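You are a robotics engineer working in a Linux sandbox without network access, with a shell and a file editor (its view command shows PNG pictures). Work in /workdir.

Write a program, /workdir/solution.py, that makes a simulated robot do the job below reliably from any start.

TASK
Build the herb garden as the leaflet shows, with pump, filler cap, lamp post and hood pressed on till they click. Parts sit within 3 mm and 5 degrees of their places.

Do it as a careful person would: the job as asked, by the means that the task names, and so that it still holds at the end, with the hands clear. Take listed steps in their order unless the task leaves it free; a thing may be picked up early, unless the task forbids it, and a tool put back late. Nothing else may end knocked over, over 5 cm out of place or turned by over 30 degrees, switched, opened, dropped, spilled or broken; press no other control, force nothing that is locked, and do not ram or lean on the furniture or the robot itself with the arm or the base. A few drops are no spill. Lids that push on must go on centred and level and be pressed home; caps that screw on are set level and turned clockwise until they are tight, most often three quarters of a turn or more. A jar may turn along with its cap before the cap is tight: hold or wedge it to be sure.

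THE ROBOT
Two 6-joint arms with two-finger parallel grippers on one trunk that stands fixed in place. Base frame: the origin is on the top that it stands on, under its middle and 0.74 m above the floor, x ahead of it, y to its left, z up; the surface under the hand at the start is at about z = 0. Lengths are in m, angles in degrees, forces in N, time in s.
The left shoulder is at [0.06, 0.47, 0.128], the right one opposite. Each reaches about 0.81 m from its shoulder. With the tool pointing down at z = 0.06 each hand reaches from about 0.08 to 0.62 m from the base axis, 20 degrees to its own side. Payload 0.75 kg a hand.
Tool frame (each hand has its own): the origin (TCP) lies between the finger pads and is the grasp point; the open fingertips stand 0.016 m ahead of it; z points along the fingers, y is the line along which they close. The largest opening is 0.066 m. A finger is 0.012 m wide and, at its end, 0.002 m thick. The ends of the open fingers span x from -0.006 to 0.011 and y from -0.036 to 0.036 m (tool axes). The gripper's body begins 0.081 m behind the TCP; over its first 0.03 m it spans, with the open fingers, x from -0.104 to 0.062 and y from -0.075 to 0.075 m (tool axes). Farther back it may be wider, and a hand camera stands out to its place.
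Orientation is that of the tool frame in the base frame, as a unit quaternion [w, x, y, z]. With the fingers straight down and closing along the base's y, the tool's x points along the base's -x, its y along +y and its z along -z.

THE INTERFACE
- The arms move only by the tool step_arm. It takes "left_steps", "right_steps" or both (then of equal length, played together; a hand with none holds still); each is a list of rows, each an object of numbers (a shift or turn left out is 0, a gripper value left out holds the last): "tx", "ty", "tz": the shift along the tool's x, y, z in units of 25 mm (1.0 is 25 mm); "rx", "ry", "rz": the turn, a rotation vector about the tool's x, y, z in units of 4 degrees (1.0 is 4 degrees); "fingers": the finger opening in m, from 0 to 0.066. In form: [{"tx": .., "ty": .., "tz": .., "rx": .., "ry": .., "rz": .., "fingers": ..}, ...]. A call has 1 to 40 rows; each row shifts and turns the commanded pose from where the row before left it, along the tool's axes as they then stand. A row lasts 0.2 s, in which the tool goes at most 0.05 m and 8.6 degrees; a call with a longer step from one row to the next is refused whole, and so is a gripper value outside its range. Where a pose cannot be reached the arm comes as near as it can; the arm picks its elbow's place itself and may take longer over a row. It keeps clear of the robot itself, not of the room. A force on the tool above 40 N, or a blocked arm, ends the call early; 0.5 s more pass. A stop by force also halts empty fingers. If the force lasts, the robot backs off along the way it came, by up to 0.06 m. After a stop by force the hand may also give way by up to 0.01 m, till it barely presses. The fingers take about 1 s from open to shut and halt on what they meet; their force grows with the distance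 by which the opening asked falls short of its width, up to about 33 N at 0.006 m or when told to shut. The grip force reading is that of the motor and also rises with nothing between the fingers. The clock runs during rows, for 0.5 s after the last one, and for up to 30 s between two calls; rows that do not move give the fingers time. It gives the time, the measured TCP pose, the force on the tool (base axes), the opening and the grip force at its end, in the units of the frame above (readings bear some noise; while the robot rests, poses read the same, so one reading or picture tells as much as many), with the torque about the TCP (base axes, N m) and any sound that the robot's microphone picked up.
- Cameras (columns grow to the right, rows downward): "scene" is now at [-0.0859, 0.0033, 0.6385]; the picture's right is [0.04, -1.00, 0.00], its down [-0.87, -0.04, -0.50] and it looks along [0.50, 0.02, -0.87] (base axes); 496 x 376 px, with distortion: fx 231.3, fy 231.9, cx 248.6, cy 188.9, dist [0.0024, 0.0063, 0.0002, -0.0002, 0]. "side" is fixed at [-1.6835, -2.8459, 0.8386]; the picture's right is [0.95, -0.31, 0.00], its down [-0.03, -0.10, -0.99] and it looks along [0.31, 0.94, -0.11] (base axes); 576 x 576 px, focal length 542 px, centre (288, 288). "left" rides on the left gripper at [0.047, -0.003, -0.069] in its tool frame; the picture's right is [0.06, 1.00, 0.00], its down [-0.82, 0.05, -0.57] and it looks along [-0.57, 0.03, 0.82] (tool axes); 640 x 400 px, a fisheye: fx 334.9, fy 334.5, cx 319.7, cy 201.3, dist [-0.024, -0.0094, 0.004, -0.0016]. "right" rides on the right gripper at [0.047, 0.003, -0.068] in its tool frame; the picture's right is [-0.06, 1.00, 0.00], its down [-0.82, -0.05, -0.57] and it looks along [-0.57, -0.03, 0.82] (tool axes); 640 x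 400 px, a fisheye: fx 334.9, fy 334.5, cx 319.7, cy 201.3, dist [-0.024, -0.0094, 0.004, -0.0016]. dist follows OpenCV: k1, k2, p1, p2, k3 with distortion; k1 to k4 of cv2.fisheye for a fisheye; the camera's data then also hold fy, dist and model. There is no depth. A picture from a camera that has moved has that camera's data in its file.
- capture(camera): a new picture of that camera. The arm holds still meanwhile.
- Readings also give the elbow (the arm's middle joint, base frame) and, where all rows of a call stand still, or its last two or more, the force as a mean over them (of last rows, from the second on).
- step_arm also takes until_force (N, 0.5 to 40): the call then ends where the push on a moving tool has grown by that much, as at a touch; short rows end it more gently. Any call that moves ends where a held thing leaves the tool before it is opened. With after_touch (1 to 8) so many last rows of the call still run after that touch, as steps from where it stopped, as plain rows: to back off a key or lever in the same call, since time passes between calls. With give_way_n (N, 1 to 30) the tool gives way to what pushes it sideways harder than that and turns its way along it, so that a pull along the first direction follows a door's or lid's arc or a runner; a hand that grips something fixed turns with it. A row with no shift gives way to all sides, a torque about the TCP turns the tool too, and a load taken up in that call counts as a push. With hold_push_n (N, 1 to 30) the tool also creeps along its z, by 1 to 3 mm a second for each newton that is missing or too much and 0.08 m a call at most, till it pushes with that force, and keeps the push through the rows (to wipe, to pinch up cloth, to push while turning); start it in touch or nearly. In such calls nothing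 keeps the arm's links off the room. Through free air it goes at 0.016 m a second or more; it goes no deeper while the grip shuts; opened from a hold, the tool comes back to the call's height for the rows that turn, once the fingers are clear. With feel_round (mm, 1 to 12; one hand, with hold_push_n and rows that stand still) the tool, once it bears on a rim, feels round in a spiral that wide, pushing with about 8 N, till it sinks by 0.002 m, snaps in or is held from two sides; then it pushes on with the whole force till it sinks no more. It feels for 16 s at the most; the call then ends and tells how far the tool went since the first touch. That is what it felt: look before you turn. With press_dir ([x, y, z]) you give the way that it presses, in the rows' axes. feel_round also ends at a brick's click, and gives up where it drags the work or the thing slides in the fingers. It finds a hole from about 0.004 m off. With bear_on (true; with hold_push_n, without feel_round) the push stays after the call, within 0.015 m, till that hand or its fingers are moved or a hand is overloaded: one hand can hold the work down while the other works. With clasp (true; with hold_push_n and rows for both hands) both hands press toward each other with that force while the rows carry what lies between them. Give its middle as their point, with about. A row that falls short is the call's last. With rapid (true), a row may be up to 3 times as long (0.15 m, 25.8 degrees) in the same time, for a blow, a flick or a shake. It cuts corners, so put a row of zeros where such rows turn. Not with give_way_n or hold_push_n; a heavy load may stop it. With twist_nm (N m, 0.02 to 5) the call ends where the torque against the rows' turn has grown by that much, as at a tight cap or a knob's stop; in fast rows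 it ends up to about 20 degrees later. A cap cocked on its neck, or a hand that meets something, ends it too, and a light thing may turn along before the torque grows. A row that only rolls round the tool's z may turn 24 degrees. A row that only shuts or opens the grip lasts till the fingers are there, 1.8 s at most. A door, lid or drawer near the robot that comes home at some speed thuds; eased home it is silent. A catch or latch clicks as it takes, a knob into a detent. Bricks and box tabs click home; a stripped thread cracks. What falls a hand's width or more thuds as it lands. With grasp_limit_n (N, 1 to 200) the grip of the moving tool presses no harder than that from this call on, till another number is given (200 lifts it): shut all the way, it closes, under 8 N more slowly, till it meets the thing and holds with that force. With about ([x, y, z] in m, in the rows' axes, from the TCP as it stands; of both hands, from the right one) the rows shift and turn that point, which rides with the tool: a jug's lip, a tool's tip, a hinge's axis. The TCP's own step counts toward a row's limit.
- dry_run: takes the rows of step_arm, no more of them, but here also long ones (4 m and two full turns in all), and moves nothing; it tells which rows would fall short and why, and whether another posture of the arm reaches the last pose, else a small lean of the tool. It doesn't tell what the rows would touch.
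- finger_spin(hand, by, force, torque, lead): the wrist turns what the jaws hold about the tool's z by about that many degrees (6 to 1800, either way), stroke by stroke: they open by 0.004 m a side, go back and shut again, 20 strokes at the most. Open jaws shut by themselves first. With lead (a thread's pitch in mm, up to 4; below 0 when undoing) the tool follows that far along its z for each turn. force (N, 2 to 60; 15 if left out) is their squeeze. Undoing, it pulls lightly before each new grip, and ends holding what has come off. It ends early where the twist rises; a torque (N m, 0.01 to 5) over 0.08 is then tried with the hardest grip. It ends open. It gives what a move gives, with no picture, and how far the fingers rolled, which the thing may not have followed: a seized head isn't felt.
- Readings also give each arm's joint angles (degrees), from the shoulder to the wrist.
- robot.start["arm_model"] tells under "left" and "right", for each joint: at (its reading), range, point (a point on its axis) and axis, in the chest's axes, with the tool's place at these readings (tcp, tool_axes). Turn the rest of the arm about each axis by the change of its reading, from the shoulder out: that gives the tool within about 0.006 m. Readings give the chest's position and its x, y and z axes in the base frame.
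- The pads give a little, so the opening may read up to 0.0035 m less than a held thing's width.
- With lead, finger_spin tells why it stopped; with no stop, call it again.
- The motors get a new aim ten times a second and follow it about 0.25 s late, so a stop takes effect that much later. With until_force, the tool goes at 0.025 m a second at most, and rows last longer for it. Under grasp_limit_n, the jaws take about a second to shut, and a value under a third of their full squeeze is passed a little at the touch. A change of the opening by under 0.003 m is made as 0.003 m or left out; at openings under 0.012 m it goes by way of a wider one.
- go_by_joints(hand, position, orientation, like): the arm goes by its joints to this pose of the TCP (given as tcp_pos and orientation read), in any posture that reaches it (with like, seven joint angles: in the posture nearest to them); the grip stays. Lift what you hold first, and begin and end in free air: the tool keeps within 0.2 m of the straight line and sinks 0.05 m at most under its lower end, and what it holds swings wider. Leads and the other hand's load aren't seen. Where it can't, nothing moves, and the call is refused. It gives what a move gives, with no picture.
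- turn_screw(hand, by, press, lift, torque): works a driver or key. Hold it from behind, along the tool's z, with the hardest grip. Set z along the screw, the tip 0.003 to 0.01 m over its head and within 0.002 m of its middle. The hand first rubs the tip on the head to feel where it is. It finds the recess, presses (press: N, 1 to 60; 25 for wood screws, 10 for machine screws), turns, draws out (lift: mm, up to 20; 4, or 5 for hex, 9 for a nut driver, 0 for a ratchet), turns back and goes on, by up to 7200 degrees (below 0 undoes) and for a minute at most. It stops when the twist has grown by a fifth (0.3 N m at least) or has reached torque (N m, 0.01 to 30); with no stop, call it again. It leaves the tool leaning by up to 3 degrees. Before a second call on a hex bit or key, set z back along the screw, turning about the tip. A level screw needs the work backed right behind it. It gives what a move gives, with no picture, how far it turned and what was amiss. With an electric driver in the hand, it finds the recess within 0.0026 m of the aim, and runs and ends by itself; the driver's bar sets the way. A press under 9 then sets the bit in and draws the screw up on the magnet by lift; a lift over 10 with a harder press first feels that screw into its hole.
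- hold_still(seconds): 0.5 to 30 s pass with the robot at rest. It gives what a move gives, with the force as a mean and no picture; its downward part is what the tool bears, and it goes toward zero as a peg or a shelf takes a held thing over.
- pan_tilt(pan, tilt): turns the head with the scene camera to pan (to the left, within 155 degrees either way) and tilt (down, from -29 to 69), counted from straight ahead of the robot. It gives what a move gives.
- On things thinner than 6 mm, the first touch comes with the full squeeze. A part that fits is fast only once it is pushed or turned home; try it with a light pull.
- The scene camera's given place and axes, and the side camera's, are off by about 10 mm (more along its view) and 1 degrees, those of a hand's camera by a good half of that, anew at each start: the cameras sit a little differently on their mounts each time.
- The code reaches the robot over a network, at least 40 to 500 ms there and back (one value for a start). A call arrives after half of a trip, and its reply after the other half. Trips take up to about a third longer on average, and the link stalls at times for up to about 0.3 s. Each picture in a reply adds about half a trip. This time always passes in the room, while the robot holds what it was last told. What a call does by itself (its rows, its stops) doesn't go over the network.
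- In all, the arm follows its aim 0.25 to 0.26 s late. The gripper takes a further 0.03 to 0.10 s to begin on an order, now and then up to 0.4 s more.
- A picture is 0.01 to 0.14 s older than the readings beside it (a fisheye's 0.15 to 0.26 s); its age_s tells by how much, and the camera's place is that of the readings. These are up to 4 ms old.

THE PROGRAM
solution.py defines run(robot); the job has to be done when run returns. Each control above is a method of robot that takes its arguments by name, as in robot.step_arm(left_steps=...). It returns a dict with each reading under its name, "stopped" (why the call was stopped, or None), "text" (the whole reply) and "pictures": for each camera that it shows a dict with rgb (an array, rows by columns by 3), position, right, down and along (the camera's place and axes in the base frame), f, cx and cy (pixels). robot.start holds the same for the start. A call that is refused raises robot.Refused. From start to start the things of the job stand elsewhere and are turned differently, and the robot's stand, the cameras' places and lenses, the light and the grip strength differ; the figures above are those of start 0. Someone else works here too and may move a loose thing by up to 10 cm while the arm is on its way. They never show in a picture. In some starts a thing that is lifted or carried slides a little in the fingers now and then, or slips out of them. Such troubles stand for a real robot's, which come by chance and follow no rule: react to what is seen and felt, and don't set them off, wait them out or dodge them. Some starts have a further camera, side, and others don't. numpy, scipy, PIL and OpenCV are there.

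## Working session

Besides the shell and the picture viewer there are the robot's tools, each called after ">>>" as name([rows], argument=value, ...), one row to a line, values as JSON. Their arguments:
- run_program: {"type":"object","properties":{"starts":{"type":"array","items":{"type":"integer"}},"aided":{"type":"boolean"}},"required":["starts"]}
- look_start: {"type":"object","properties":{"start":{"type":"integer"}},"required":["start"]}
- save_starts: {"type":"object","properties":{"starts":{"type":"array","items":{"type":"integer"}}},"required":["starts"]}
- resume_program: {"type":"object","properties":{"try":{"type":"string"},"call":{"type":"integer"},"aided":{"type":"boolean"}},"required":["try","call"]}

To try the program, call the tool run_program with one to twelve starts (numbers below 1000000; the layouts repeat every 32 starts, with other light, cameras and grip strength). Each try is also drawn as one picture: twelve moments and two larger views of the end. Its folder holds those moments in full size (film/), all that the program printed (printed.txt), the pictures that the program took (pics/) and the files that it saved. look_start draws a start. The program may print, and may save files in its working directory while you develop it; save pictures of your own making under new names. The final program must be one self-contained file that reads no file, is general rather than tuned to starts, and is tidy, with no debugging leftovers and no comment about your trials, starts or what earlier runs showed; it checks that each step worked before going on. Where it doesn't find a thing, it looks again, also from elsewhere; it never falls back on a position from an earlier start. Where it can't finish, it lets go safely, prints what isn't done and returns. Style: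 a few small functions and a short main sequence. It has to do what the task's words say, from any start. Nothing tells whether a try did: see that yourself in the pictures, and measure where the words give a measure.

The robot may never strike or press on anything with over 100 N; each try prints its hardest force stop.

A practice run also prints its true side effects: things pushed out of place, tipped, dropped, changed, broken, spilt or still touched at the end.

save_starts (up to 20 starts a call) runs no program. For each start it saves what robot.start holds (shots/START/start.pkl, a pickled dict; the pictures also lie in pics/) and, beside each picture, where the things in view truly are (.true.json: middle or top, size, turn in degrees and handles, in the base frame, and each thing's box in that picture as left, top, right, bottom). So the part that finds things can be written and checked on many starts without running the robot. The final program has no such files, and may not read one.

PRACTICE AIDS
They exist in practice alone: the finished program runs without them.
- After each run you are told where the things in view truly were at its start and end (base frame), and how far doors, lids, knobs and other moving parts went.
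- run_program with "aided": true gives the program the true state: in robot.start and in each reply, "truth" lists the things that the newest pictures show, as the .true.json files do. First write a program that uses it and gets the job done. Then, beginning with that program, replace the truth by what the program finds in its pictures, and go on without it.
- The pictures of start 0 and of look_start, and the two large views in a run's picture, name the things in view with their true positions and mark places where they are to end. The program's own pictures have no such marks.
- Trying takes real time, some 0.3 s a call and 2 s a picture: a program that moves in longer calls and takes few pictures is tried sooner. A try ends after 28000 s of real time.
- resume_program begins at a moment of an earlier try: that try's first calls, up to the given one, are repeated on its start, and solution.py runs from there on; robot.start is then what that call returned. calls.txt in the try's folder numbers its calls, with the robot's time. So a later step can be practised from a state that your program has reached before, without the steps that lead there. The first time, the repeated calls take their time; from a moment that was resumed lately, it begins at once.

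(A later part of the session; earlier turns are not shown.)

>>> run_program(starts=[224,225,226,227,228,229,230,231,234,241,244,252])

```text
start 224: the program ran to its end; ended at 1327 s after 705 calls; force stops 0; side effects: none; picture: runs/032_start224/film.png
truly, at the start (base frame, m): level float middle [0.411, 0.299, 0.06], turned -90.0 degrees; pot deck middle [0.44, -0.001, 0.033], turned -90.0 degrees; net pot middle [0.236, 0.219, 0.042], turned -90.0 degrees; seed plug middle [0.242, 0.466, 0.013], turned 163.0 degrees; seedling dome middle [0.223, -0.211, 0.036], turned -90.0 degrees; net pot middle [0.094, 0.289, 0.026], turned 91.0 degrees; seed plug middle [0.192, 0.462, 0.013], turned 164.0 degrees; seedling dome middle [0.305, -0.211, 0.036], turned -90.0 degrees; net pot middle [0.295, 0.412, 0.042], turned -103.0 degrees; seed plug middle [0.379, 0.405, 0.045], turned 23.0 degrees; seedling dome middle [0.387, -0.211, 0.036], turned -90.0 degrees; net pot middle [0.281, 0.334, 0.042], turned 30.0 degrees; seed plug middle [0.548, 0.386, 0.013], turned -91.0 degrees; seedling dome middle [0.469, -0.211, 0.036], turned -90.0 degrees; water pump middle [0.478, 0.315, 0.031], turned -88.0 degrees; filler cap middle [0.405, 0.243, 0.023], turned 123.0 degrees
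truly, at the end (base frame, m): level float middle [0.213, -0.001, 0.066], turned -73.0 degrees; pot deck middle [0.256, -0.001, 0.1], turned -90.0 degrees; net pot middle [0.256, -0.119, 0.081], turned -54.0 degrees; seed plug middle [0.255, 0.057, 0.088], turned 1.0 degrees; seedling dome middle [0.255, 0.116, 0.115], turned -107.0 degrees; net pot middle [0.255, 0.116, 0.081], turned -89.0 degrees; seed plug middle [0.255, 0.117, 0.088], turned -165.0 degrees; seedling dome middle [0.255, 0.055, 0.115], turned -127.0 degrees; net pot middle [0.256, 0.056, 0.081], turned -154.0 degrees; seed plug middle [0.256, -0.118, 0.088], turned 62.0 degrees; seedling dome middle [0.256, -0.057, 0.115], turned -143.0 degrees; net pot middle [0.256, -0.057, 0.081], turned 78.0 degrees; seed plug middle [0.257, -0.056, 0.088], turned 162.0 degrees; seedling dome middle [0.255, -0.119, 0.115], turned -36.0 degrees; water pump middle [0.271, -0.001, 0.045], turned -90.0 degrees; filler cap middle [0.256, -0.001, 0.113], turned 93.0 degrees
The herb garden is built.

start 225: the program ran to its end; ended at 1262 s after 651 calls; force stops 0; side effects: none; picture: runs/032_start225/film.png
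truly, at the start (base frame, m): level float middle [0.411, 0.299, 0.06], turned -90.0 degrees; pot deck middle [0.44, -0.001, 0.033], turned -90.0 degrees; net pot middle [0.235, 0.201, 0.042], turned -134.0 degrees; seed plug middle [0.358, 0.403, 0.045], turned 4.0 degrees; seedling dome middle [0.223, -0.211, 0.036], turned -90.0 degrees; net pot middle [0.212, 0.333, 0.042], turned -58.0 degrees; seed plug middle [0.44, 0.362, 0.045], turned -102.0 degrees; seedling dome middle [0.305, -0.211, 0.036], turned -90.0 degrees; net pot middle [0.321, 0.219, 0.042], turned -90.0 degrees; seed plug middle [0.504, 0.388, 0.045], turned 65.0 degrees; seedling dome middle [0.387, -0.211, 0.036], turned -90.0 degrees; net pot middle [0.196, 0.42, 0.042], turned -38.0 degrees; seed plug middle [0.466, 0.27, 0.045], turned 167.0 degrees; seedling dome middle [0.469, -0.211, 0.036], turned -90.0 degrees; water pump middle [0.495, 0.334, 0.031], turned -114.0 degrees; filler cap middle [0.252, 0.438, 0.018], turned 153.0 degrees
truly, at the end (base frame, m): level float middle [0.213, -0.001, 0.066], turned -63.0 degrees; pot deck middle [0.255, -0.001, 0.1], turned -90.0 degrees; net pot middle [0.255, -0.118, 0.081], turned -92.0 degrees; seed plug middle [0.255, 0.055, 0.088], turned -143.0 degrees; seedling dome middle [0.256, 0.117, 0.115], turned -117.0 degrees; net pot middle [0.255, 0.055, 0.081], turned 34.0 degrees; seed plug middle [0.255, -0.056, 0.088], turned 12.0 degrees; seedling dome middle [0.255, 0.055, 0.115], turned -158.0 degrees; net pot middle [0.256, -0.057, 0.081], turned -45.0 degrees; seed plug middle [0.256, 0.117, 0.088], turned 59.0 degrees; seedling dome middle [0.256, -0.057, 0.115], turned 81.0 degrees; net pot middle [0.256, 0.117, 0.081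], turned -173.0 degrees; seed plug middle [0.255, -0.119, 0.088], turned 40.0 degrees; seedling dome middle [0.256, -0.119, 0.115], turned -22.0 degrees; filler cap middle [0.255, -0.001, 0.113], turned 60.0 degrees; lamp post middle [0.332, -0.001, 0.191], turned 90.0 degrees
Trying again: the right arm did not arrive (stopped in row 5 (right hand): the held thing left the tool; the commanded pose is now the measured one)
Trying again: the deck is not to be seen where it was
The herb garden is built.

start 226: the program ran to its end; ended at 1319 s after 722 calls; force stops 0; side effects: none; picture: runs/032_start226/film.png
truly, at the start (base frame, m): level float middle [0.411, 0.299, 0.06], turned -90.0 degrees; pot deck middle [0.44, -0.001, 0.033], turned -90.0 degrees; net pot middle [0.252, 0.229, 0.042], turned 5.0 degrees; seed plug middle [0.216, 0.409, 0.045], turned -136.0 degrees; seedling dome middle [0.191, -0.216, 0.036], turned 72.0 degrees; net pot middle [0.236, 0.299, 0.042], turned -90.0 degrees; seed plug middle [0.464, 0.326, 0.045], turned 149.0 degrees; seedling dome middle [0.305, -0.211, 0.036], turned -90.0 degrees; net pot middle [0.321, 0.219, 0.042], turned -90.0 degrees; seed plug middle [0.29, 0.382, 0.045], turned 57.0 degrees; seedling dome middle [0.387, -0.211, 0.036], turned -90.0 degrees; net pot middle [0.31, 0.295, 0.042], turned 85.0 degrees; seed plug middle [0.443, 0.409, 0.045], turned -93.0 degrees; seedling dome middle [0.469, -0.211, 0.036], turned -90.0 degrees; water pump middle [0.385, 0.222, 0.031], turned -172.0 degrees; filler cap middle [0.515, 0.268, 0.018], turned 139.0 degrees
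truly, at the end (base frame, m): level float middle [0.213, 0.0, 0.066], turned -106.0 degrees; pot deck middle [0.256, -0.001, 0.1], turned -90.0 degrees; net pot middle [0.257, -0.056, 0.081], turned 13.0 degrees; seed plug middle [0.256, 0.054, 0.088], turned 122.0 degrees; seedling dome middle [0.256, 0.055, 0.115], turned -77.0 degrees; net pot middle [0.256, 0.054, 0.081], turned -116.0 degrees; seed plug middle [0.256, -0.118, 0.088], turned -179.0 degrees; seedling dome middle [0.256, 0.117, 0.115], turned -173.0 degrees; net pot middle [0.256, -0.119, 0.081], turned 0.0 degrees; seed plug middle [0.257, -0.056, 0.088], turned 116.0 degrees; seedling dome middle [0.257, -0.057, 0.115], turned 44.0 degrees; net pot middle [0.256, 0.117, 0.081], turned 3.0 degrees; seed plug middle [0.256, 0.116, 0.088], turned 103.0 degrees; seedling dome middle [0.256, -0.119, 0.115], turned -70.0 degrees; filler cap middle [0.256, -0.001, 0.113], turned 154.0 degrees; lamp post middle [0.332, -0.001, 0.191], turned 90.0 degrees
The herb garden is built.

start 227: the program ran to its end; ended at 1274 s after 696 calls; force stops 0; side effects: none; picture: runs/032_start227/film.png
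truly, at the start (base frame, m): level float middle [0.411, 0.299, 0.06], turned -90.0 degrees; pot deck middle [0.44, -0.001, 0.033], turned -90.0 degrees; net pot middle [0.318, 0.215, 0.042], turned 84.0 degrees; seed plug middle [0.248, 0.309, 0.045], turned 120.0 degrees; seedling dome middle [0.223, -0.211, 0.036], turned -90.0 degrees; net pot middle [0.276, 0.455, 0.019], turned 179.0 degrees; seed plug middle [0.362, 0.319, 0.045], turned 142.0 degrees; seedling dome middle [0.305, -0.211, 0.036], turned -90.0 degrees; net pot middle [0.479, 0.198, 0.042], turned 86.0 degrees; seed plug middle [0.193, 0.369, 0.045], turned 39.0 degrees; seedling dome middle [0.387, -0.211, 0.036], turned -90.0 degrees; net pot middle [0.5, 0.382, 0.042], turned 78.0 degrees; seed plug middle [0.441, 0.379, 0.045], turned -90.0 degrees; seedling dome middle [0.469, -0.211, 0.036], turned -90.0 degrees; water pump middle [0.423, 0.237, 0.031], turned 92.0 degrees; filler cap middle [0.367, 0.398, 0.023], turned 31.0 degrees
truly, at the end (base frame, m): pot deck middle [0.256, -0.001, 0.1], turned -90.0 degrees; net pot middle [0.256, -0.119, 0.081], turned 130.0 degrees; seed plug middle [0.257, -0.12, 0.088], turned -168.0 degrees; seedling dome middle [0.256, 0.117, 0.115], turned -112.0 degrees; net pot middle [0.256, 0.117, 0.081], turned -82.0 degrees; seed plug middle [0.256, -0.057, 0.088], turned -172.0 degrees; seedling dome middle [0.256, 0.056, 0.115], turned -144.0 degrees; net pot middle [0.257, -0.056, 0.081], turned 31.0 degrees; seed plug middle [0.256, 0.054, 0.088], turned -124.0 degrees; seedling dome middle [0.257, -0.057, 0.115], turned 84.0 degrees; net pot middle [0.256, 0.055, 0.081], turned 3.0 degrees; seed plug middle [0.256, 0.117, 0.088], turned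 88.0 degrees; seedling dome middle [0.256, -0.12, 0.115], turned -68.0 degrees; filler cap middle [0.256, -0.001, 0.113], turned 3.0 degrees; lamp post middle [0.332, -0.001, 0.191], turned 90.0 degrees; lamp hood middle [0.287, -0.001, 0.31], turned -89.0 degrees
The herb garden is built.

start 228: the program ran to its end; ended at 1352 s after 612 calls; force stops 0; side effects: none; picture: runs/032_start228/film.png
truly, at the start (base frame, m): level float middle [0.411, 0.299, 0.06], turned -90.0 degrees; pot deck middle [0.44, -0.001, 0.033], turned -90.0 degrees; net pot middle [0.197, 0.199, 0.042], turned 111.0 degrees; seed plug middle [0.22, 0.409, 0.045], turned 48.0 degrees; seedling dome middle [0.223, -0.211, 0.036], turned -90.0 degrees; net pot middle [0.236, 0.299, 0.042], turned -90.0 degrees; seed plug middle [0.393, 0.244, 0.045], turned -70.0 degrees; seedling dome middle [0.305, -0.211, 0.036], turned -90.0 degrees; net pot middle [0.321, 0.219, 0.042], turned -90.0 degrees; seed plug middle [0.379, 0.418, 0.045], turned 8.0 degrees; seedling dome middle [0.387, -0.211, 0.036], turned -90.0 degrees; net pot middle [0.321, 0.299, 0.042], turned -90.0 degrees; seed plug middle [0.496, 0.415, 0.045], turned -163.0 degrees; seedling dome middle [0.469, -0.211, 0.036], turned -90.0 degrees; water pump middle [0.445, 0.248, 0.031], turned -60.0 degrees; filler cap middle [0.461, 0.325, 0.023], turned -61.0 degrees
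truly, at the end (base frame, m): pot deck middle [0.256, -0.001, 0.1], turned -90.0 degrees; net pot middle [0.256, -0.119, 0.081], turned 145.0 degrees; seed plug middle [0.257, -0.057, 0.088], turned 172.0 degrees; seedling dome middle [0.255, 0.117, 0.115], turned 176.0 degrees; net pot middle [0.255, 0.054, 0.081], turned -114.0 degrees; seed plug middle [0.255, -0.118, 0.088], turned -30.0 degrees; seedling dome middle [0.256, 0.054, 0.115], turned -124.0 degrees; net pot middle [0.257, -0.058, 0.081], turned -32.0 degrees; seed plug middle [0.256, 0.054, 0.088], turned -74.0 degrees; seedling dome middle [0.257, -0.057, 0.115], turned 78.0 degrees; net pot middle [0.256, 0.116, 0.081], turned -56.0 degrees; seed plug middle [0.255, 0.116, 0.088], turned 66.0 degrees; seedling dome middle [0.256, -0.119, 0.115], turned -59.0 degrees; water pump middle [0.271, -0.001, 0.045], turned -90.0 degrees; filler cap middle [0.256, -0.001, 0.113], turned -92.0 degrees; lamp post middle [0.332, -0.001, 0.191], turned 90.0 degrees
The herb garden is built.

start 229: the program ran to its end; ended at 1281 s after 628 calls; force stops 0; side effects: none; picture: runs/032_start229/film.png
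truly, at the start (base frame, m): level float middle [0.411, 0.299, 0.06], turned -90.0 degrees; pot deck middle [0.44, -0.001, 0.033], turned -90.0 degrees; net pot middle [0.092, 0.207, 0.026], turned 137.0 degrees; seed plug middle [0.201, 0.401, 0.045], turned 155.0 degrees; seedling dome middle [0.223, -0.211, 0.036], turned -90.0 degrees; net pot middle [0.275, 0.41, 0.042], turned 127.0 degrees; seed plug middle [0.354, 0.421, 0.045], turned 133.0 degrees; seedling dome middle [0.305, -0.211, 0.036], turned -90.0 degrees; net pot middle [0.321, 0.219, 0.042], turned -90.0 degrees; seed plug middle [0.422, 0.241, 0.045], turned 22.0 degrees; seedling dome middle [0.399, -0.209, 0.036], turned 83.0 degrees; net pot middle [0.459, 0.323, 0.042], turned 89.0 degrees; seed plug middle [0.375, 0.358, 0.045], turned -122.0 degrees; seedling dome middle [0.469, -0.211, 0.036], turned -90.0 degrees; water pump middle [0.293, 0.302, 0.031], turned -177.0 degrees; filler cap middle [0.474, 0.259, 0.023], turned -90.0 degrees
truly, at the end (base frame, m): level float middle [0.213, -0.001, 0.066], turned -75.0 degrees; pot deck middle [0.256, 0.0, 0.1], turned -90.0 degrees; net pot middle [0.256, 0.117, 0.081], turned 90.0 degrees; seed plug middle [0.256, 0.056, 0.088], turned -120.0 degrees; seedling dome middle [0.256, 0.116, 0.115], turned -128.0 degrees; net pot middle [0.257, 0.055, 0.081], turned 30.0 degrees; seed plug middle [0.256, 0.116, 0.088], turned 104.0 degrees; seedling dome middle [0.257, 0.055, 0.115], turned -155.0 degrees; net pot middle [0.256, -0.119, 0.081], turned -29.0 degrees; seed plug middle [0.256, -0.118, 0.088], turned 61.0 degrees; seedling dome middle [0.257, -0.057, 0.115], turned 125.0 degrees; net pot middle [0.257, -0.057, 0.081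], turned 121.0 degrees; seed plug middle [0.256, -0.058, 0.088], turned 65.0 degrees; seedling dome middle [0.256, -0.119, 0.115], turned -21.0 degrees; filler cap middle [0.256, 0.0, 0.113], turned -137.0 degrees; lamp post middle [0.332, -0.001, 0.191], turned 90.0 degrees
The herb garden is built.

start 230: the program ran to its end; ended at 1418 s after 666 calls; force stops 0; side effects: none; picture: runs/032_start230/film.png
truly, at the start (base frame, m): level float middle [0.411, 0.299, 0.06], turned -90.0 degrees; pot deck middle [0.44, -0.001, 0.033], turned -90.0 degrees; net pot middle [0.236, 0.219, 0.042], turned -90.0 degrees; seed plug middle [0.19, 0.394, 0.045], turned -180.0 degrees; seedling dome middle [0.223, -0.211, 0.036], turned -90.0 degrees; net pot middle [0.303, 0.399, 0.042], turned -160.0 degrees; seed plug middle [0.146, 0.233, 0.013], turned -95.0 degrees; seedling dome middle [0.305, -0.211, 0.036], turned -90.0 degrees; net pot middle [0.318, 0.266, 0.042], turned 17.0 degrees; seed plug middle [0.363, 0.423, 0.045], turned -91.0 degrees; seedling dome middle [0.387, -0.211, 0.036], turned -90.0 degrees; net pot middle [0.604, 0.343, 0.026], turned -19.0 degrees; seed plug middle [0.379, 0.246, 0.045], turned -102.0 degrees; seedling dome middle [0.469, -0.211, 0.036], turned -90.0 degrees; water pump middle [0.467, 0.193, 0.031], turned 3.0 degrees; filler cap middle [0.436, 0.367, 0.023], turned -35.0 degrees
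truly, at the end (base frame, m): level float middle [0.212, 0.001, 0.066], turned -59.0 degrees; pot deck middle [0.255, 0.0, 0.1], turned -90.0 degrees; net pot middle [0.255, -0.119, 0.081], turned -42.0 degrees; seed plug middle [0.257, -0.057, 0.088], turned -151.0 degrees; seedling dome middle [0.256, 0.117, 0.115], turned -110.0 degrees; net pot middle [0.255, 0.056, 0.081], turned 80.0 degrees; seed plug middle [0.254, 0.117, 0.088], turned -91.0 degrees; seedling dome middle [0.255, 0.055, 0.115], turned -139.0 degrees; net pot middle [0.256, -0.057, 0.081], turned -62.0 degrees; seed plug middle [0.256, 0.056, 0.088], turned 123.0 degrees; seedling dome middle [0.256, -0.057, 0.115], turned 80.0 degrees; net pot middle [0.255, 0.117, 0.081], turned 150.0 degrees; seed plug middle [0.254, -0.119, 0.088], turned -31.0 degrees; seedling dome middle [0.255, -0.119, 0.115], turned -52.0 degrees; filler cap middle [0.255, 0.0, 0.113], turned 108.0 degrees; lamp post middle [0.331, 0.0, 0.191], turned 90.0 degrees
Trying again: the plug is not to be seen where it was
The herb garden is built.

start 231: the program ran to its end; ended at 915 s after 376 calls; force stops 0; side effects: none; picture: runs/032_start231/film.png
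truly, at the start (base frame, m): level float middle [0.411, 0.349, 0.06], turned -90.0 degrees; pot deck middle [0.44, 0.049, 0.033], turned -90.0 degrees; net pot middle [0.159, 0.209, 0.019], turned 86.0 degrees; seed plug middle [0.272, 0.51, 0.013], turned 20.0 degrees; seedling dome middle [0.223, -0.161, 0.036], turned -90.0 degrees; net pot middle [0.466, 0.376, 0.042], turned 58.0 degrees; seed plug middle [0.191, 0.524, 0.013], turned 180.0 degrees; seedling dome middle [0.305, -0.161, 0.036], turned -90.0 degrees; net pot middle [0.256, 0.246, 0.042], turned 168.0 degrees; seed plug middle [0.33, 0.424, 0.045], turned -99.0 degrees; seedling dome middle [0.387, -0.161, 0.036], turned -90.0 degrees; net pot middle [0.272, 0.416, 0.042], turned 9.0 degrees; seed plug middle [0.381, 0.447, 0.045], turned 89.0 degrees; seedling dome middle [0.469, -0.161, 0.036], turned -90.0 degrees; water pump middle [0.348, 0.362, 0.031], turned 146.0 degrees; filler cap middle [0.406, 0.279, 0.023], turned 90.0 degrees
truly, at the end (base frame, m): level float middle [0.411, 0.349, 0.06], turned -90.0 degrees; pot deck middle [0.443, 0.045, 0.033], turned -91.0 degrees; net pot middle [0.159, 0.209, 0.019], turned 86.0 degrees; seed plug middle [0.272, 0.51, 0.013], turned 20.0 degrees; seedling dome middle [0.223, -0.161, 0.036], turned -90.0 degrees; net pot middle [0.466, 0.376, 0.042], turned 58.0 degrees; seed plug middle [0.191, 0.524, 0.013], turned 180.0 degrees; seedling dome middle [0.305, -0.161, 0.036], turned -90.0 degrees; net pot middle [0.256, 0.246, 0.042], turned 168.0 degrees; seed plug middle [0.33, 0.424, 0.045], turned -99.0 degrees; seedling dome middle [0.387, -0.161, 0.036], turned -90.0 degrees; net pot middle [0.272, 0.416, 0.042], turned 9.0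 degrees; seed plug middle [0.381, 0.447, 0.045], turned 89.0 degrees; seedling dome middle [0.469, -0.161, 0.036], turned -90.0 degrees; water pump middle [0.462, 0.221, 0.035], turned -170.0 degrees; filler cap middle [0.406, 0.279, 0.023], turned 90.0 degrees
Not done: pump, float, deck, cap, pot, pot, pot, pot, plug, plug, plug, plug, dome, dome, dome, dome, post, hood

start 234: the program ran to its end; ended at 1080 s after 601 calls; force stops 0; side effects: none; picture: runs/032_start234/film.png
truly, at the start (base frame, m): level float middle [0.411, 0.349, 0.06], turned -90.0 degrees; pot deck middle [0.44, 0.049, 0.033], turned -90.0 degrees; net pot middle [0.2, 0.276, 0.042], turned -89.0 degrees; seed plug middle [0.322, 0.51, 0.013], turned -8.0 degrees; seedling dome middle [0.194, -0.156, 0.036], turned 10.0 degrees; net pot middle [0.208, 0.392, 0.042], turned 113.0 degrees; seed plug middle [0.313, 0.408, 0.045], turned -133.0 degrees; seedling dome middle [0.305, -0.161, 0.036], turned -90.0 degrees; net pot middle [0.39, 0.266, 0.042], turned -126.0 degrees; seed plug middle [0.384, 0.407, 0.045], turned 44.0 degrees; seedling dome middle [0.244, -0.313, 0.036], turned 81.0 degrees; net pot middle [0.318, 0.34, 0.042], turned -2.0 degrees; seed plug middle [0.217, 0.46, 0.045], turned -91.0 degrees; seedling dome middle [0.469, -0.161, 0.036], turned -90.0 degrees; water pump middle [0.493, 0.243, 0.031], turned -179.0 degrees; filler cap middle [0.46, 0.345, 0.023], turned 0.0 degrees
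truly, at the end (base frame, m): level float middle [0.214, 0.049, 0.066], turned -78.0 degrees; pot deck middle [0.257, 0.049, 0.1], turned -90.0 degrees; net pot middle [0.256, -0.07, 0.081], turned 67.0 degrees; seed plug middle [0.258, 0.168, 0.088], turned 179.0 degrees; seedling dome middle [0.258, 0.167, 0.115], turned -46.0 degrees; net pot middle [0.257, 0.167, 0.081], turned 156.0 degrees; seed plug middle [0.257, -0.07, 0.088], turned -1.0 degrees; seedling dome middle [0.256, 0.104, 0.115], turned -142.0 degrees; net pot middle [0.256, -0.007, 0.081], turned -67.0 degrees; seed plug middle [0.256, -0.006, 0.088], turned -75.0 degrees; seedling dome middle [0.256, -0.07, 0.115], turned 106.0 degrees; net pot middle [0.256, 0.105, 0.081], turned 37.0 degrees; seed plug middle [0.255, 0.105, 0.088], turned 165.0 degrees; seedling dome middle [0.256, -0.007, 0.115], turned -67.0 degrees; water pump middle [0.272, 0.049, 0.045], turned -90.0 degrees; filler cap middle [0.257, 0.049, 0.113], turned -137.0 degrees
The herb garden is built.

start 241: the program ran to its end; ended at 1439 s after 635 calls; force stops 0; side effects: none; picture: runs/032_start241/film.png
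truly, at the start (base frame, m): level float middle [0.411, 0.299, 0.06], turned -90.0 degrees; pot deck middle [0.44, -0.001, 0.033], turned -90.0 degrees; net pot middle [0.159, 0.172, 0.02], turned 92.0 degrees; seed plug middle [0.302, 0.393, 0.045], turned 121.0 degrees; seedling dome middle [0.223, -0.211, 0.036], turned -90.0 degrees; net pot middle [0.091, 0.294, 0.026], turned 63.0 degrees; seed plug middle [0.307, 0.308, 0.045], turned 92.0 degrees; seedling dome middle [0.305, -0.211, 0.036], turned -90.0 degrees; net pot middle [0.339, 0.195, 0.042], turned 177.0 degrees; seed plug middle [0.425, 0.418, 0.045], turned 66.0 degrees; seedling dome middle [0.387, -0.211, 0.036], turned -90.0 degrees; net pot middle [0.487, 0.197, 0.042], turned 20.0 degrees; seed plug middle [0.54, 0.358, 0.013], turned -94.0 degrees; seedling dome middle [0.469, -0.211, 0.036], turned -90.0 degrees; water pump middle [0.44, 0.35, 0.031], turned 155.0 degrees; filler cap middle [0.474, 0.259, 0.023], turned -90.0 degrees
truly, at the end (base frame, m): pot deck middle [0.255, -0.001, 0.1], turned -90.0 degrees; net pot middle [0.256, 0.055, 0.081], turned 154.0 degrees; seed plug middle [0.255, -0.058, 0.088], turned -87.0 degrees; seedling dome middle [0.256, 0.116, 0.115], turned -107.0 degrees; net pot middle [0.256, 0.117, 0.081], turned -90.0 degrees; seed plug middle [0.255, -0.118, 0.088], turned 139.0 degrees; seedling dome middle [0.256, 0.055, 0.115], turned -111.0 degrees; net pot middle [0.255, -0.119, 0.081], turned -109.0 degrees; seed plug middle [0.256, 0.055, 0.088], turned -39.0 degrees; seedling dome middle [0.255, -0.057, 0.115], turned -160.0 degrees; net pot middle [0.255, -0.058, 0.081], turned -45.0 degrees; seed plug middle [0.257, 0.117, 0.088],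 turned 92.0 degrees; seedling dome middle [0.256, -0.119, 0.115], turned -49.0 degrees; filler cap middle [0.255, -0.001, 0.113], turned -2.0 degrees; lamp post middle [0.332, -0.001, 0.191], turned 91.0 degrees; lamp hood middle [0.287, -0.001, 0.31], turned -90.0 degrees
The herb garden is built.

start 244: the program ran to its end; ended at 1028 s after 552 calls; force stops 0; side effects: none; picture: runs/032_start244/film.png
truly, at the start (base frame, m): level float middle [0.411, 0.299, 0.06], turned -90.0 degrees; pot deck middle [0.44, -0.001, 0.033], turned -90.0 degrees; net pot middle [0.245, 0.373, 0.042], turned 84.0 degrees; seed plug middle [0.23, 0.298, 0.045], turned 73.0 degrees; seedling dome middle [0.19, -0.206, 0.036], turned 60.0 degrees; net pot middle [0.311, 0.456, 0.019], turned -8.0 degrees; seed plug middle [0.45, 0.28, 0.045], turned -82.0 degrees; seedling dome middle [0.305, -0.211, 0.036], turned -90.0 degrees; net pot middle [0.33, 0.248, 0.042], turned -39.0 degrees; seed plug middle [0.256, 0.208, 0.045], turned 101.0 degrees; seedling dome middle [0.387, -0.211, 0.036], turned -90.0 degrees; net pot middle [0.505, 0.342, 0.042], turned -33.0 degrees; seed plug middle [0.421, 0.409, 0.045], turned 104.0 degrees; seedling dome middle [0.523, -0.276, 0.03], turned 172.0 degrees; water pump middle [0.492, 0.416, 0.031], turned -5.0 degrees; filler cap middle [0.179, 0.387, 0.019], turned 88.0 degrees
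truly, at the end (base frame, m): level float middle [0.213, -0.001, 0.066], turned -62.0 degrees; pot deck middle [0.256, -0.001, 0.1], turned -90.0 degrees; net pot middle [0.256, -0.057, 0.081], turned 153.0 degrees; seed plug middle [0.256, -0.057, 0.088], turned -173.0 degrees; seedling dome middle [0.256, 0.116, 0.115], turned 17.0 degrees; net pot middle [0.256, 0.117, 0.081], turned 78.0 degrees; seed plug middle [0.255, 0.056, 0.088], turned -45.0 degrees; seedling dome middle [0.256, 0.055, 0.115], turned -129.0 degrees; net pot middle [0.256, -0.119, 0.081], turned 31.0 degrees; seed plug middle [0.256, -0.119, 0.088], turned 153.0 degrees; seedling dome middle [0.256, -0.057, 0.115], turned -51.0 degrees; net pot middle [0.256, 0.055, 0.081], turned -112.0 degrees; seed plug middle [0.256, 0.118, 0.088], turned 78.0 degrees; seedling dome middle [0.256, -0.119, 0.115], turned -122.0 degrees; filler cap middle [0.256, -0.001, 0.113], turned 150.0 degrees; lamp post middle [0.331, 0.0, 0.191], turned 90.0 degrees
The herb garden is built.

start 252: the program ran to its end; ended at 1281 s after 624 calls; force stops 0; side effects: none; picture: runs/032_start252/film.png
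truly, at the start (base frame, m): level float middle [0.411, 0.299, 0.06], turned -90.0 degrees; pot deck middle [0.44, -0.001, 0.033], turned -90.0 degrees; net pot middle [0.398, 0.209, 0.042], turned -158.0 degrees; seed plug middle [0.453, 0.463, 0.013], turned 178.0 degrees; seedling dome middle [0.169, -0.307, 0.03], turned 177.0 degrees; net pot middle [0.222, 0.518, 0.026], turned -7.0 degrees; seed plug middle [0.325, 0.367, 0.045], turned -60.0 degrees; seedling dome middle [0.283, -0.367, 0.036], turned 50.0 degrees; net pot middle [0.208, 0.286, 0.042], turned 92.0 degrees; seed plug middle [0.335, 0.316, 0.045], turned -172.0 degrees; seedling dome middle [0.299, -0.209, 0.036], turned -93.0 degrees; net pot middle [0.316, 0.212, 0.042], turned 104.0 degrees; seed plug middle [0.453, 0.27, 0.045], turned -83.0 degrees; seedling dome middle [0.469, -0.211, 0.036], turned -90.0 degrees; water pump middle [0.32, 0.452, 0.019], turned -178.0 degrees; filler cap middle [0.55, 0.339, 0.007], turned -170.0 degrees
truly, at the end (base frame, m): level float middle [0.213, 0.0, 0.066], turned -63.0 degrees; pot deck middle [0.256, -0.001, 0.1], turned -90.0 degrees; net pot middle [0.256, -0.058, 0.081], turned -111.0 degrees; seed plug middle [0.255, 0.117, 0.088], turned 77.0 degrees; seedling dome middle [0.256, -0.119, 0.115], turned 91.0 degrees; net pot middle [0.256, 0.117, 0.081], turned -29.0 degrees; seed plug middle [0.256, 0.055, 0.088], turned 150.0 degrees; seedling dome middle [0.256, -0.058, 0.115], turned 55.0 degrees; net pot middle [0.256, 0.055, 0.081], turned -160.0 degrees; seed plug middle [0.257, -0.057, 0.088], turned 50.0 degrees; seedling dome middle [0.256, 0.116, 0.115], turned -156.0 degrees; net pot middle [0.256, -0.119, 0.081],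 turned 91.0 degrees; seed plug middle [0.256, -0.118, 0.088], turned 148.0 degrees; seedling dome middle [0.256, 0.055, 0.115], turned -60.0 degrees; filler cap middle [0.256, -0.001, 0.113], turned -4.0 degrees; lamp post middle [0.332, 0.0, 0.191], turned 90.0 degrees
The herb garden is built.
```

```bash
cd /workdir; cat runs/032_start231/printed.txt; ls runs/032_start231/pics | tr '\n' ' '; echo; awk '{printf "%s:%s:%s ", $1,$2,substr($4,1,4)}' runs/032_start231/calls.txt | cut -c1-6000
```

```text
Not done: pump, float, deck, cap, pot, pot, pot, pot, plug, plug, plug, plug, dome, dome, dome, dome, post, hood
000_left.json 000_left.png 000_right.json 000_right.png 000_scene.json 000_scene.png 000_side.json 000_side.png 005_scene.json 005_scene.png 008_right.json 008_right.png 011_right.json 011_right.png 014_right.json 014_right.png 016_right.json 016_right.png 019_right.json 019_right.png 021_right.json 021_right.png 024_right.json 024_right.png 026_right.json 026_right.png 029_right.json 029_right.png 031_right.json 031_right.png 034_right.json 034_right.png 036_right.json 036_right.png 039_right.json 039_right.png 041_right.json 041_right.png 044_right.json 044_right.png 047_right.json 047_right.png 051_left.json 051_left.png 054_left.json 054_left.png 057_left.json 057_left.png 059_left.json 059_left.png 062_left.json 062_left.png 065_left.json 065_left.png 067_left.json 067_left.png 070_left.json 070_left.png 072_left.json 072_left.png 075_left.json 075_left.png 077_left.json 077_left.png 080_left.json 080_left.png 082_left.json 082_left.png 084_left.json 084_left.png 087_left.json 087_left.png 091_left.json 091_left.png 099_left.json 099_left.png 107_left.json 107_left.png 110_left.json 110_left.png 119_left.json 119_left.png 125_left.json 125_left.png 129_left.json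 129_left.png 131_left.json 131_left.png 133_left.json 133_left.png 136_left.json 136_left.png 138_left.json 138_left.png 140_left.json 140_left.png 145_left.json 145_left.png 154_left.json 154_left.png 161_left.json 161_left.png 163_left.json 163_left.png 173_left.json 173_left.png 180_left.json 180_left.png 184_left.json 184_left.png 186_left.json 186_left.png 188_left.json 188_left.png 190_left.json 190_left.png 193_left.json 193_left.png 195_left.json 195_left.png 200_left.json 200_left.png 208_left.json 208_left.png 214_left.json 214_left.png 216_left.json 216_left.png 225_left.json 225_left.png 231_left.json 231_left.png 234_left.json 234_left.png 237_left.json 237_left.png 239_left.json 239_left.png 241_left.json 241_left.png 243_left.json 243_left.png 245_left.json 245_left.png 249_left.json 249_left.png 256_left.json 256_left.png 263_left.json 263_left.png 266_left.json 266_left.png 268_left.json 268_left.png 270_left.json 270_left.png 272_left.json 272_left.png 274_left.json 274_left.png 276_left.json 276_left.png 280_left.json 280_left.png 289_left.json 289_left.png 297_left.json 297_left.png 300_left.json 300_left.png 302_left.json 302_left.png 304_left.json 304_left.png 306_left.json 306_left.png 308_left.json 308_left.png 310_left.json 310_left.png 314_left.json 314_left.png 322_left.json 322_left.png 328_left.json 328_left.png 332_left.json 332_left.png 334_left.json 334_left.png 336_left.json 336_left.png 338_left.json 338_left.png 340_left.json 340_left.png 342_left.json 342_left.png 346_left.json 346_left.png 354_left.json 354_left.png 361_left.json 361_left.png 364_left.json 364_left.png 366_left.json 366_left.png 368_left.json 368_left.png 371_left.json 371_left.png 373_left.json 373_left.png 375_left.json 375_left.png 378_left.json 378_left.png 385_left.json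 385_left.png 392_left.json 392_left.png 395_left.json 395_left.png 397_left.json 397_left.png 399_left.json 399_left.png 401_left.json 401_left.png 403_left.json 403_left.png 405_left.json 405_left.png 409_left.json 409_left.png 416_left.json 416_left.png 422_left.json 422_left.png 
1:2.5:step 2:4.8:step 3:6.2:pan_ 4:6.5:capt 5:12.4:step 6:12.7:capt 7:18.2:step 8:18.5:capt 9:27.2:step 10:27.5:capt 11:30.5:step 12:30.8:capt 13:34.1:step 14:34.4:capt 15:38.7:step 16:39.0:capt 17:43.8:step 18:44.1:capt 19:48.3:step 20:48.6:capt 21:52.3:step 22:52.6:capt 23:55.7:step 24:56.0:capt 25:62.1:step 26:62.4:capt 27:65.8:step 28:66.1:capt 29:70.1:step 30:70.4:capt 31:73.7:step 32:74.0:capt 33:76.9:step 34:77.2:capt 35:82.8:step 36:83.1:capt 37:86.1:step 38:90.6:step 39:90.9:capt 40:96.4:step 41:96.7:capt 42:105.0:step 43:105.3:capt 44:108.3:step 45:108.6:capt 46:111.7:step 47:112.0:capt 48:119.5:step 49:119.8:capt 50:123.7:step 51:124.0:capt 52:127.7:step 53:128.0:capt 54:131.1:step 55:131.4:capt 56:137.5:step 57:137.8:capt 58:141.1:step 59:141.4:capt 60:145.4:step 61:145.7:capt 62:149.2:step 63:149.5:capt 64:152.6:step 65:152.9:capt 66:160.2:step 67:160.5:capt 68:192.0:step 69:197.6:step 70:197.9:capt 71:200.1:step 72:201.8:step 73:203.7:step 74:205.1:step 75:207.5:step 76:211.7:step 77:212.0:capt 78:213.9:step 79:215.7:step 80:217.5:step 81:219.4:step 82:220.8:step 83:223.3:step 84:223.5:capt 85:229.1:step 86:229.4:capt 87:231.6:step 88:233.0:step 89:234.8:step 90:236.9:step 91:238.3:step 92:240.8:step 93:247.6:step 94:247.9:capt 95:249.9:step 96:251.7:step 97:253.5:step 98:254.9:step 99:257.3:step 100:257.6:capt 101:259.2:step 102:261.7:step 103:262.0:capt 104:265.9:step 105:266.2:capt 106:272.1:step 107:272.5:capt 108:275.6:step 109:275.9:capt 110:278.9:step 111:279.3:capt 112:282.4:step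 113:282.7:capt 114:299.9:step 115:305.1:step 116:310.1:step 117:310.4:capt 118:312.5:step 119:313.9:step 120:315.7:step 121:317.5:step 122:319.4:step 123:321.8:step 124:326.6:step 125:326.9:capt 126:329.1:step 127:330.9:step 128:332.8:step 129:334.1:step 130:336.6:step 131:336.9:capt 132:342.6:step 133:342.9:capt 134:345.0:step 135:346.4:step 136:348.2:step 137:350.1:step 138:351.5:step 139:353.5:step 140:355.9:step 141:362.8:step 142:363.1:capt 143:365.1:step 144:366.9:step 145:368.6:step 146:370.4:step 147:371.9:step 148:374.5:step 149:374.8:capt 150:376.7:step 151:379.3:step 152:379.5:capt 153:383.5:step 154:383.8:capt 155:389.9:step 156:390.1:capt 157:393.2:step 158:393.5:capt 159:396.6:step 160:396.9:capt 161:400.0:step 162:400.3:capt 163:418.0:step 164:423.4:step 165:428.4:step 166:428.7:capt 167:430.9:step 168:432.7:step 169:434.5:step 170:435.9:step 171:438.3:step 172:443.2:step 173:443.5:capt 174:445.5:step 175:447.3:step 176:449.1:step 177:450.4:step 178:452.9:step 179:453.1:capt 180:458.2:step 181:458.5:capt 182:460.7:step 183:462.5:step 184:464.5:step 185:465.9:step 186:467.8:step 187:470.3:step 188:477.1:step 189:477.4:capt 190:479.4:step 191:481.2:step 192:483.1:step 193:484.4:step 194:486.8:step 195:487.1:capt 196:488.7:step 197:491.9:step 198:492.2:capt 199:495.5:step 200:495.8:capt 201:500.7:step 202:501.0:capt 203:504.1:step 204:504.4:capt 205:507.5:step 206:507.8:capt 207:512.8:step 208:513.1:capt 209:528.0:step 210:531.9:step 211:532.2:capt 212:534.4:step 213:536.2:step 214:538.0:step 215:539.4:step 216:541.8:step 217:546.5:step 218:546.8:capt 219:548.9:step 220:550.8:step 221:552.6:step 222:554.1:step 223:556.5:step 224:556.9:capt 225:558.4:step 226:560.9:step 227:561.2:capt 228:564.2:step 229:564.5:capt 230:567.9:step 231:568.2:capt 232:572.3:step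 233:572.5:capt 234:575.7:step 235:576.0:capt 236:579.0:step 237:579.3:capt 238:596.9:step 239:602.7:step 240:603.0:capt 241:605.1:step 242:607.0:step 243:608.8:step 244:610.1:step 245:611.6:step 246:613.0:step 247:615.4:step 248:618.4:step 249:618.7:capt 250:620.6:step 251:622.5:step 252:624.3:step 253:626.1:step 254:627.5:step 255:629.9:step 256:630.2:capt 257:631.8:step 258:634.4:step 259:634.7:capt 260:638.0:step 261:638.3:capt 262:643.2:step 263:643.5:capt 264:646.8:step 265:647.0:capt 266:650.0:step 267:650.3:capt 268:653.5:step 269:653.9:capt 270:668.7:step 271:675.8:step 272:676.1:capt 273:678.2:step 274:679.6:step 275:681.4:step 276:683.2:step 277:684.7:step 278:687.1:step 279:690.3:step 280:690.6:capt 281:692.6:step 282:694.4:step 283:696.2:step 284:697.6:step 285:700.0:step 286:700.3:capt 287:701.9:step 288:704.5:step 289:704.8:capt 290:708.1:step 291:708.4:capt 292:713.4:step 293:713.7:capt 294:717.0:step 295:717.3:capt 296:720.3:step 297:720.6:capt 298:723.9:step 299:724.1:capt 300:739.5:step 301:746.6:step 302:747.0:capt 303:749.1:step 304:750.9:step 305:752.9:step 306:754.4:step 307:755.8:step 308:758.2:step 309:761.3:step 310:761.6:capt 311:763.7:step 312:765.5:step 313:767.3:step 314:769.1:step 315:770.5:step 316:772.9:step 317:773.2:capt 318:774.8:step 319:777.3:step 320:777.6:capt 321:780.5:step 322:780.8:capt 323:784.1:step 324:784.4:capt 325:788.5:step 326:788.8:capt 327:791.9:step 328:792.2:capt 329:795.5:step 330:795.7:capt 331:811.5:step 332:816.6:step 333:816.9:capt 334:819.1:step 335:820.9:step 336:822.7:step 337:824.2:step 338:826.6:step 339:829.9:step 340:830.2:capt 341:832.1:step 342:834.0:step 343:835.8:step 344:837.2:step 345:839.6:step 346:839.9:capt 347:841.4:step 348:844.0:step 349:844.3:capt 350:847.6:step 351:847.9:capt 352:852.8:step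 353:853.1:capt 354:856.4:step 355:856.6:capt 356:859.6:step 357:859.9:capt 358:863.1:step 359:863.5:capt 360:879.4:step 361:886.5:step 362:886.8:capt 363:889.0:step 364:890.8:step 365:892.6:step 366:894.5:step 367:896.9:step 368:900.0:step 369:900.3:capt 370:902.2:step 371:904.0:step 372:905.8:step 373:907.2:step 374:909.7:step 375:910.0:capt 376:914.7:step 
```

View /workdir/runs/032_start231/film.png

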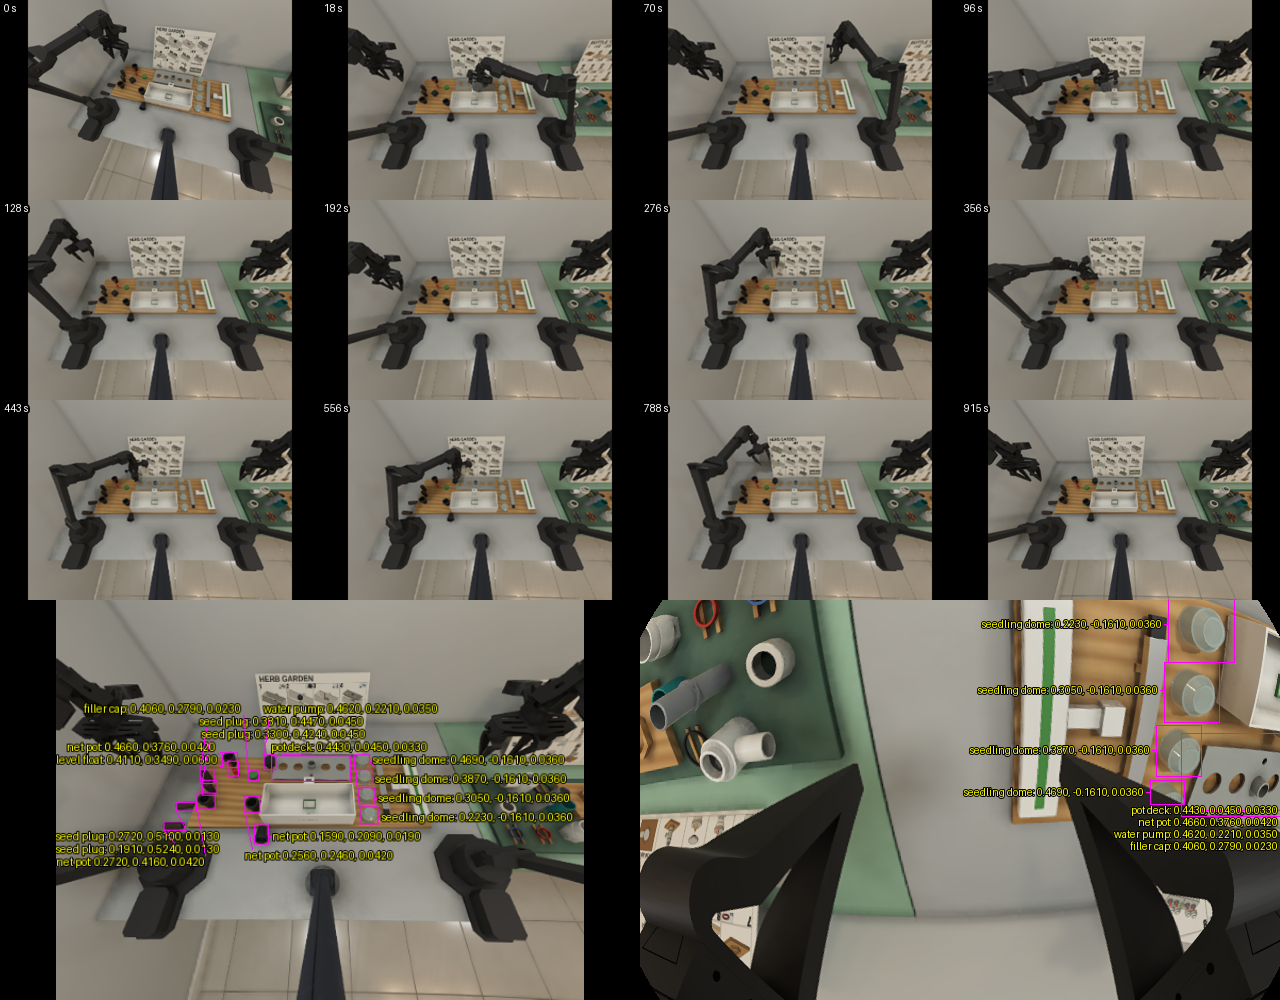

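```bash
cd /workdir && wc -l src/*.py && cat src/j_main.py
```

```text
   66 src/a_geom.py
   54 src/b_kin.py
  272 src/c_view.py
   76 src/d_parts.py
  221 src/e_arm.py
  302 src/f_plan.py
  353 src/g_find.py
  208 src/h_job.py
  299 src/i_work.py
   92 src/j_main.py
 1943 total


# ---------------------------------------------------------------- the job

MOST_STEPS = 20


def put_away(bench, arm):
    """Frees a hand: sets what it still holds down in the open, or else back where it came from."""
    part = arm.load
    arm.step([STILL] * 6)
    if not arm.has_hold():
        return let_go(arm)
    see_load(arm, arm.look())
    way, things = Plan(0, arm, arm.grip._replace(pose=inverse(arm.held)), None), bench.without(part)
    for tilt in HANDLING[part.kind].rests + (180,):
        for plan in plans_to_rest([way], part, things, tilt):
            return set_down(bench, plan)
    return set_down(bench, way._replace(goal=arm.source))


def drop_off(arm):
    """Lowers what the hand holds till it bears on something, and lets go."""
    for _ in range(40):
        T = shift(z=-0.01) @ arm.tool
        if arm.line(arm.tool, T) is None or not lower(arm, T):
            break
    let_go(arm)


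def next_step(bench, seat):
    """Does what is most pressing: frees a hand, looks for a part, fetches one, presses it home or ticks it off."""
    for arm in bench.arms:
        if arm.load:
            return put_away(bench, arm)
    for thing in bench.things:
        if thing.in_doubt:
            return bench.look_for(thing)
    review(bench, seat)
    for other in open_seats(bench):
        part = other.kind == seat.kind and part_in(bench, other)
        if part and (part.clicked or not seat.force):
            return tick_off(bench, other, part)
    part = part_in(bench, seat)
    return push_home(bench, seat, part) if part and part.pushes < 2 else work_on(bench, seat)


def tick_off(bench, seat, part):
    if part.clicked:
        part.pose = seat_poses(bench, seat)[0]
    bench.built[part], part.in_doubt = seat, False


def open_seats(bench):
    return [seat for seat in SEATS if seat not in bench.built.values()]


def build(bench):
    """Fills the seats in their order, and gives up at one that takes too many steps."""
    steps = Counter()
    while open_seats(bench) and max(steps.values(), default=0) < MOST_STEPS:
        seat = open_seats(bench)[0]
        steps[seat] += 1
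        try:
            next_step(bench, seat)
        except (Trouble, bench.robot.Refused) as trouble:
            note('TROUBLE', str(trouble))
            print('Trying again:', trouble)
            if any(arm.stopped for arm in bench.arms):
                bench.doubt_domes()


def stand_back(bench):
    for arm in bench.arms:
        try:
            if arm.load:
                drop_off(arm)
            bench.park(arm)
        except (Trouble, bench.robot.Refused):
            rise(arm, 0.1)


def run(robot):
    bench = Bench(robot)
    try:
        bench.survey()
        build(bench)
    except Exception as trouble:
        print('Stopped:', trouble)
    stand_back(bench)
    left = [seat.kind for seat in open_seats(bench)]
    print('Not done: ' + ', '.join(left) if left else 'The herb garden is built.')
```

```bash
cd /workdir && cat dev/mont.py; P=runs/032_start231/pics; python dev/mont.py tmp/b.png 5 0.5 1 $(for n in 091 099 107 110 119 125 129 145 154 161 163 173 180 184 200 208 214 216 225 231 234 249 256 263 266; do echo $P/${n}_left.png; done)
```

```text
import sys, pickle, cv2, numpy as np
# usage: mont.py out cols scale rot files...
out, cols, sc, rot = sys.argv[1], int(sys.argv[2]), float(sys.argv[3]), int(sys.argv[4])
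ims=[]
for f in sys.argv[5:]:
    im = pickle.load(open(f,'rb'))['rgb'][:,:,::-1].copy() if f.endswith('.pkl') else cv2.imread(f)
    if rot: im=im[::-1,::-1].copy()
    im=cv2.resize(im,None,fx=sc,fy=sc,interpolation=cv2.INTER_CUBIC if sc>1 else cv2.INTER_AREA)
    cv2.putText(im,f.split('/')[-1][:-4],(5,18),0,0.55,(0,255,255),2)
    ims.append(im)
h=max(i.shape[0] for i in ims); w=max(i.shape[1] for i in ims)
ims=[cv2.copyMakeBorder(i,0,h-i.shape[0],0,w-i.shape[1],0) for i in ims]
while len(ims)%cols: ims.append(ims[0]*0)
cv2.imwrite(out,np.vstack([np.hstack(ims[i:i+cols]) for i in range(0,len(ims),cols)]))
```

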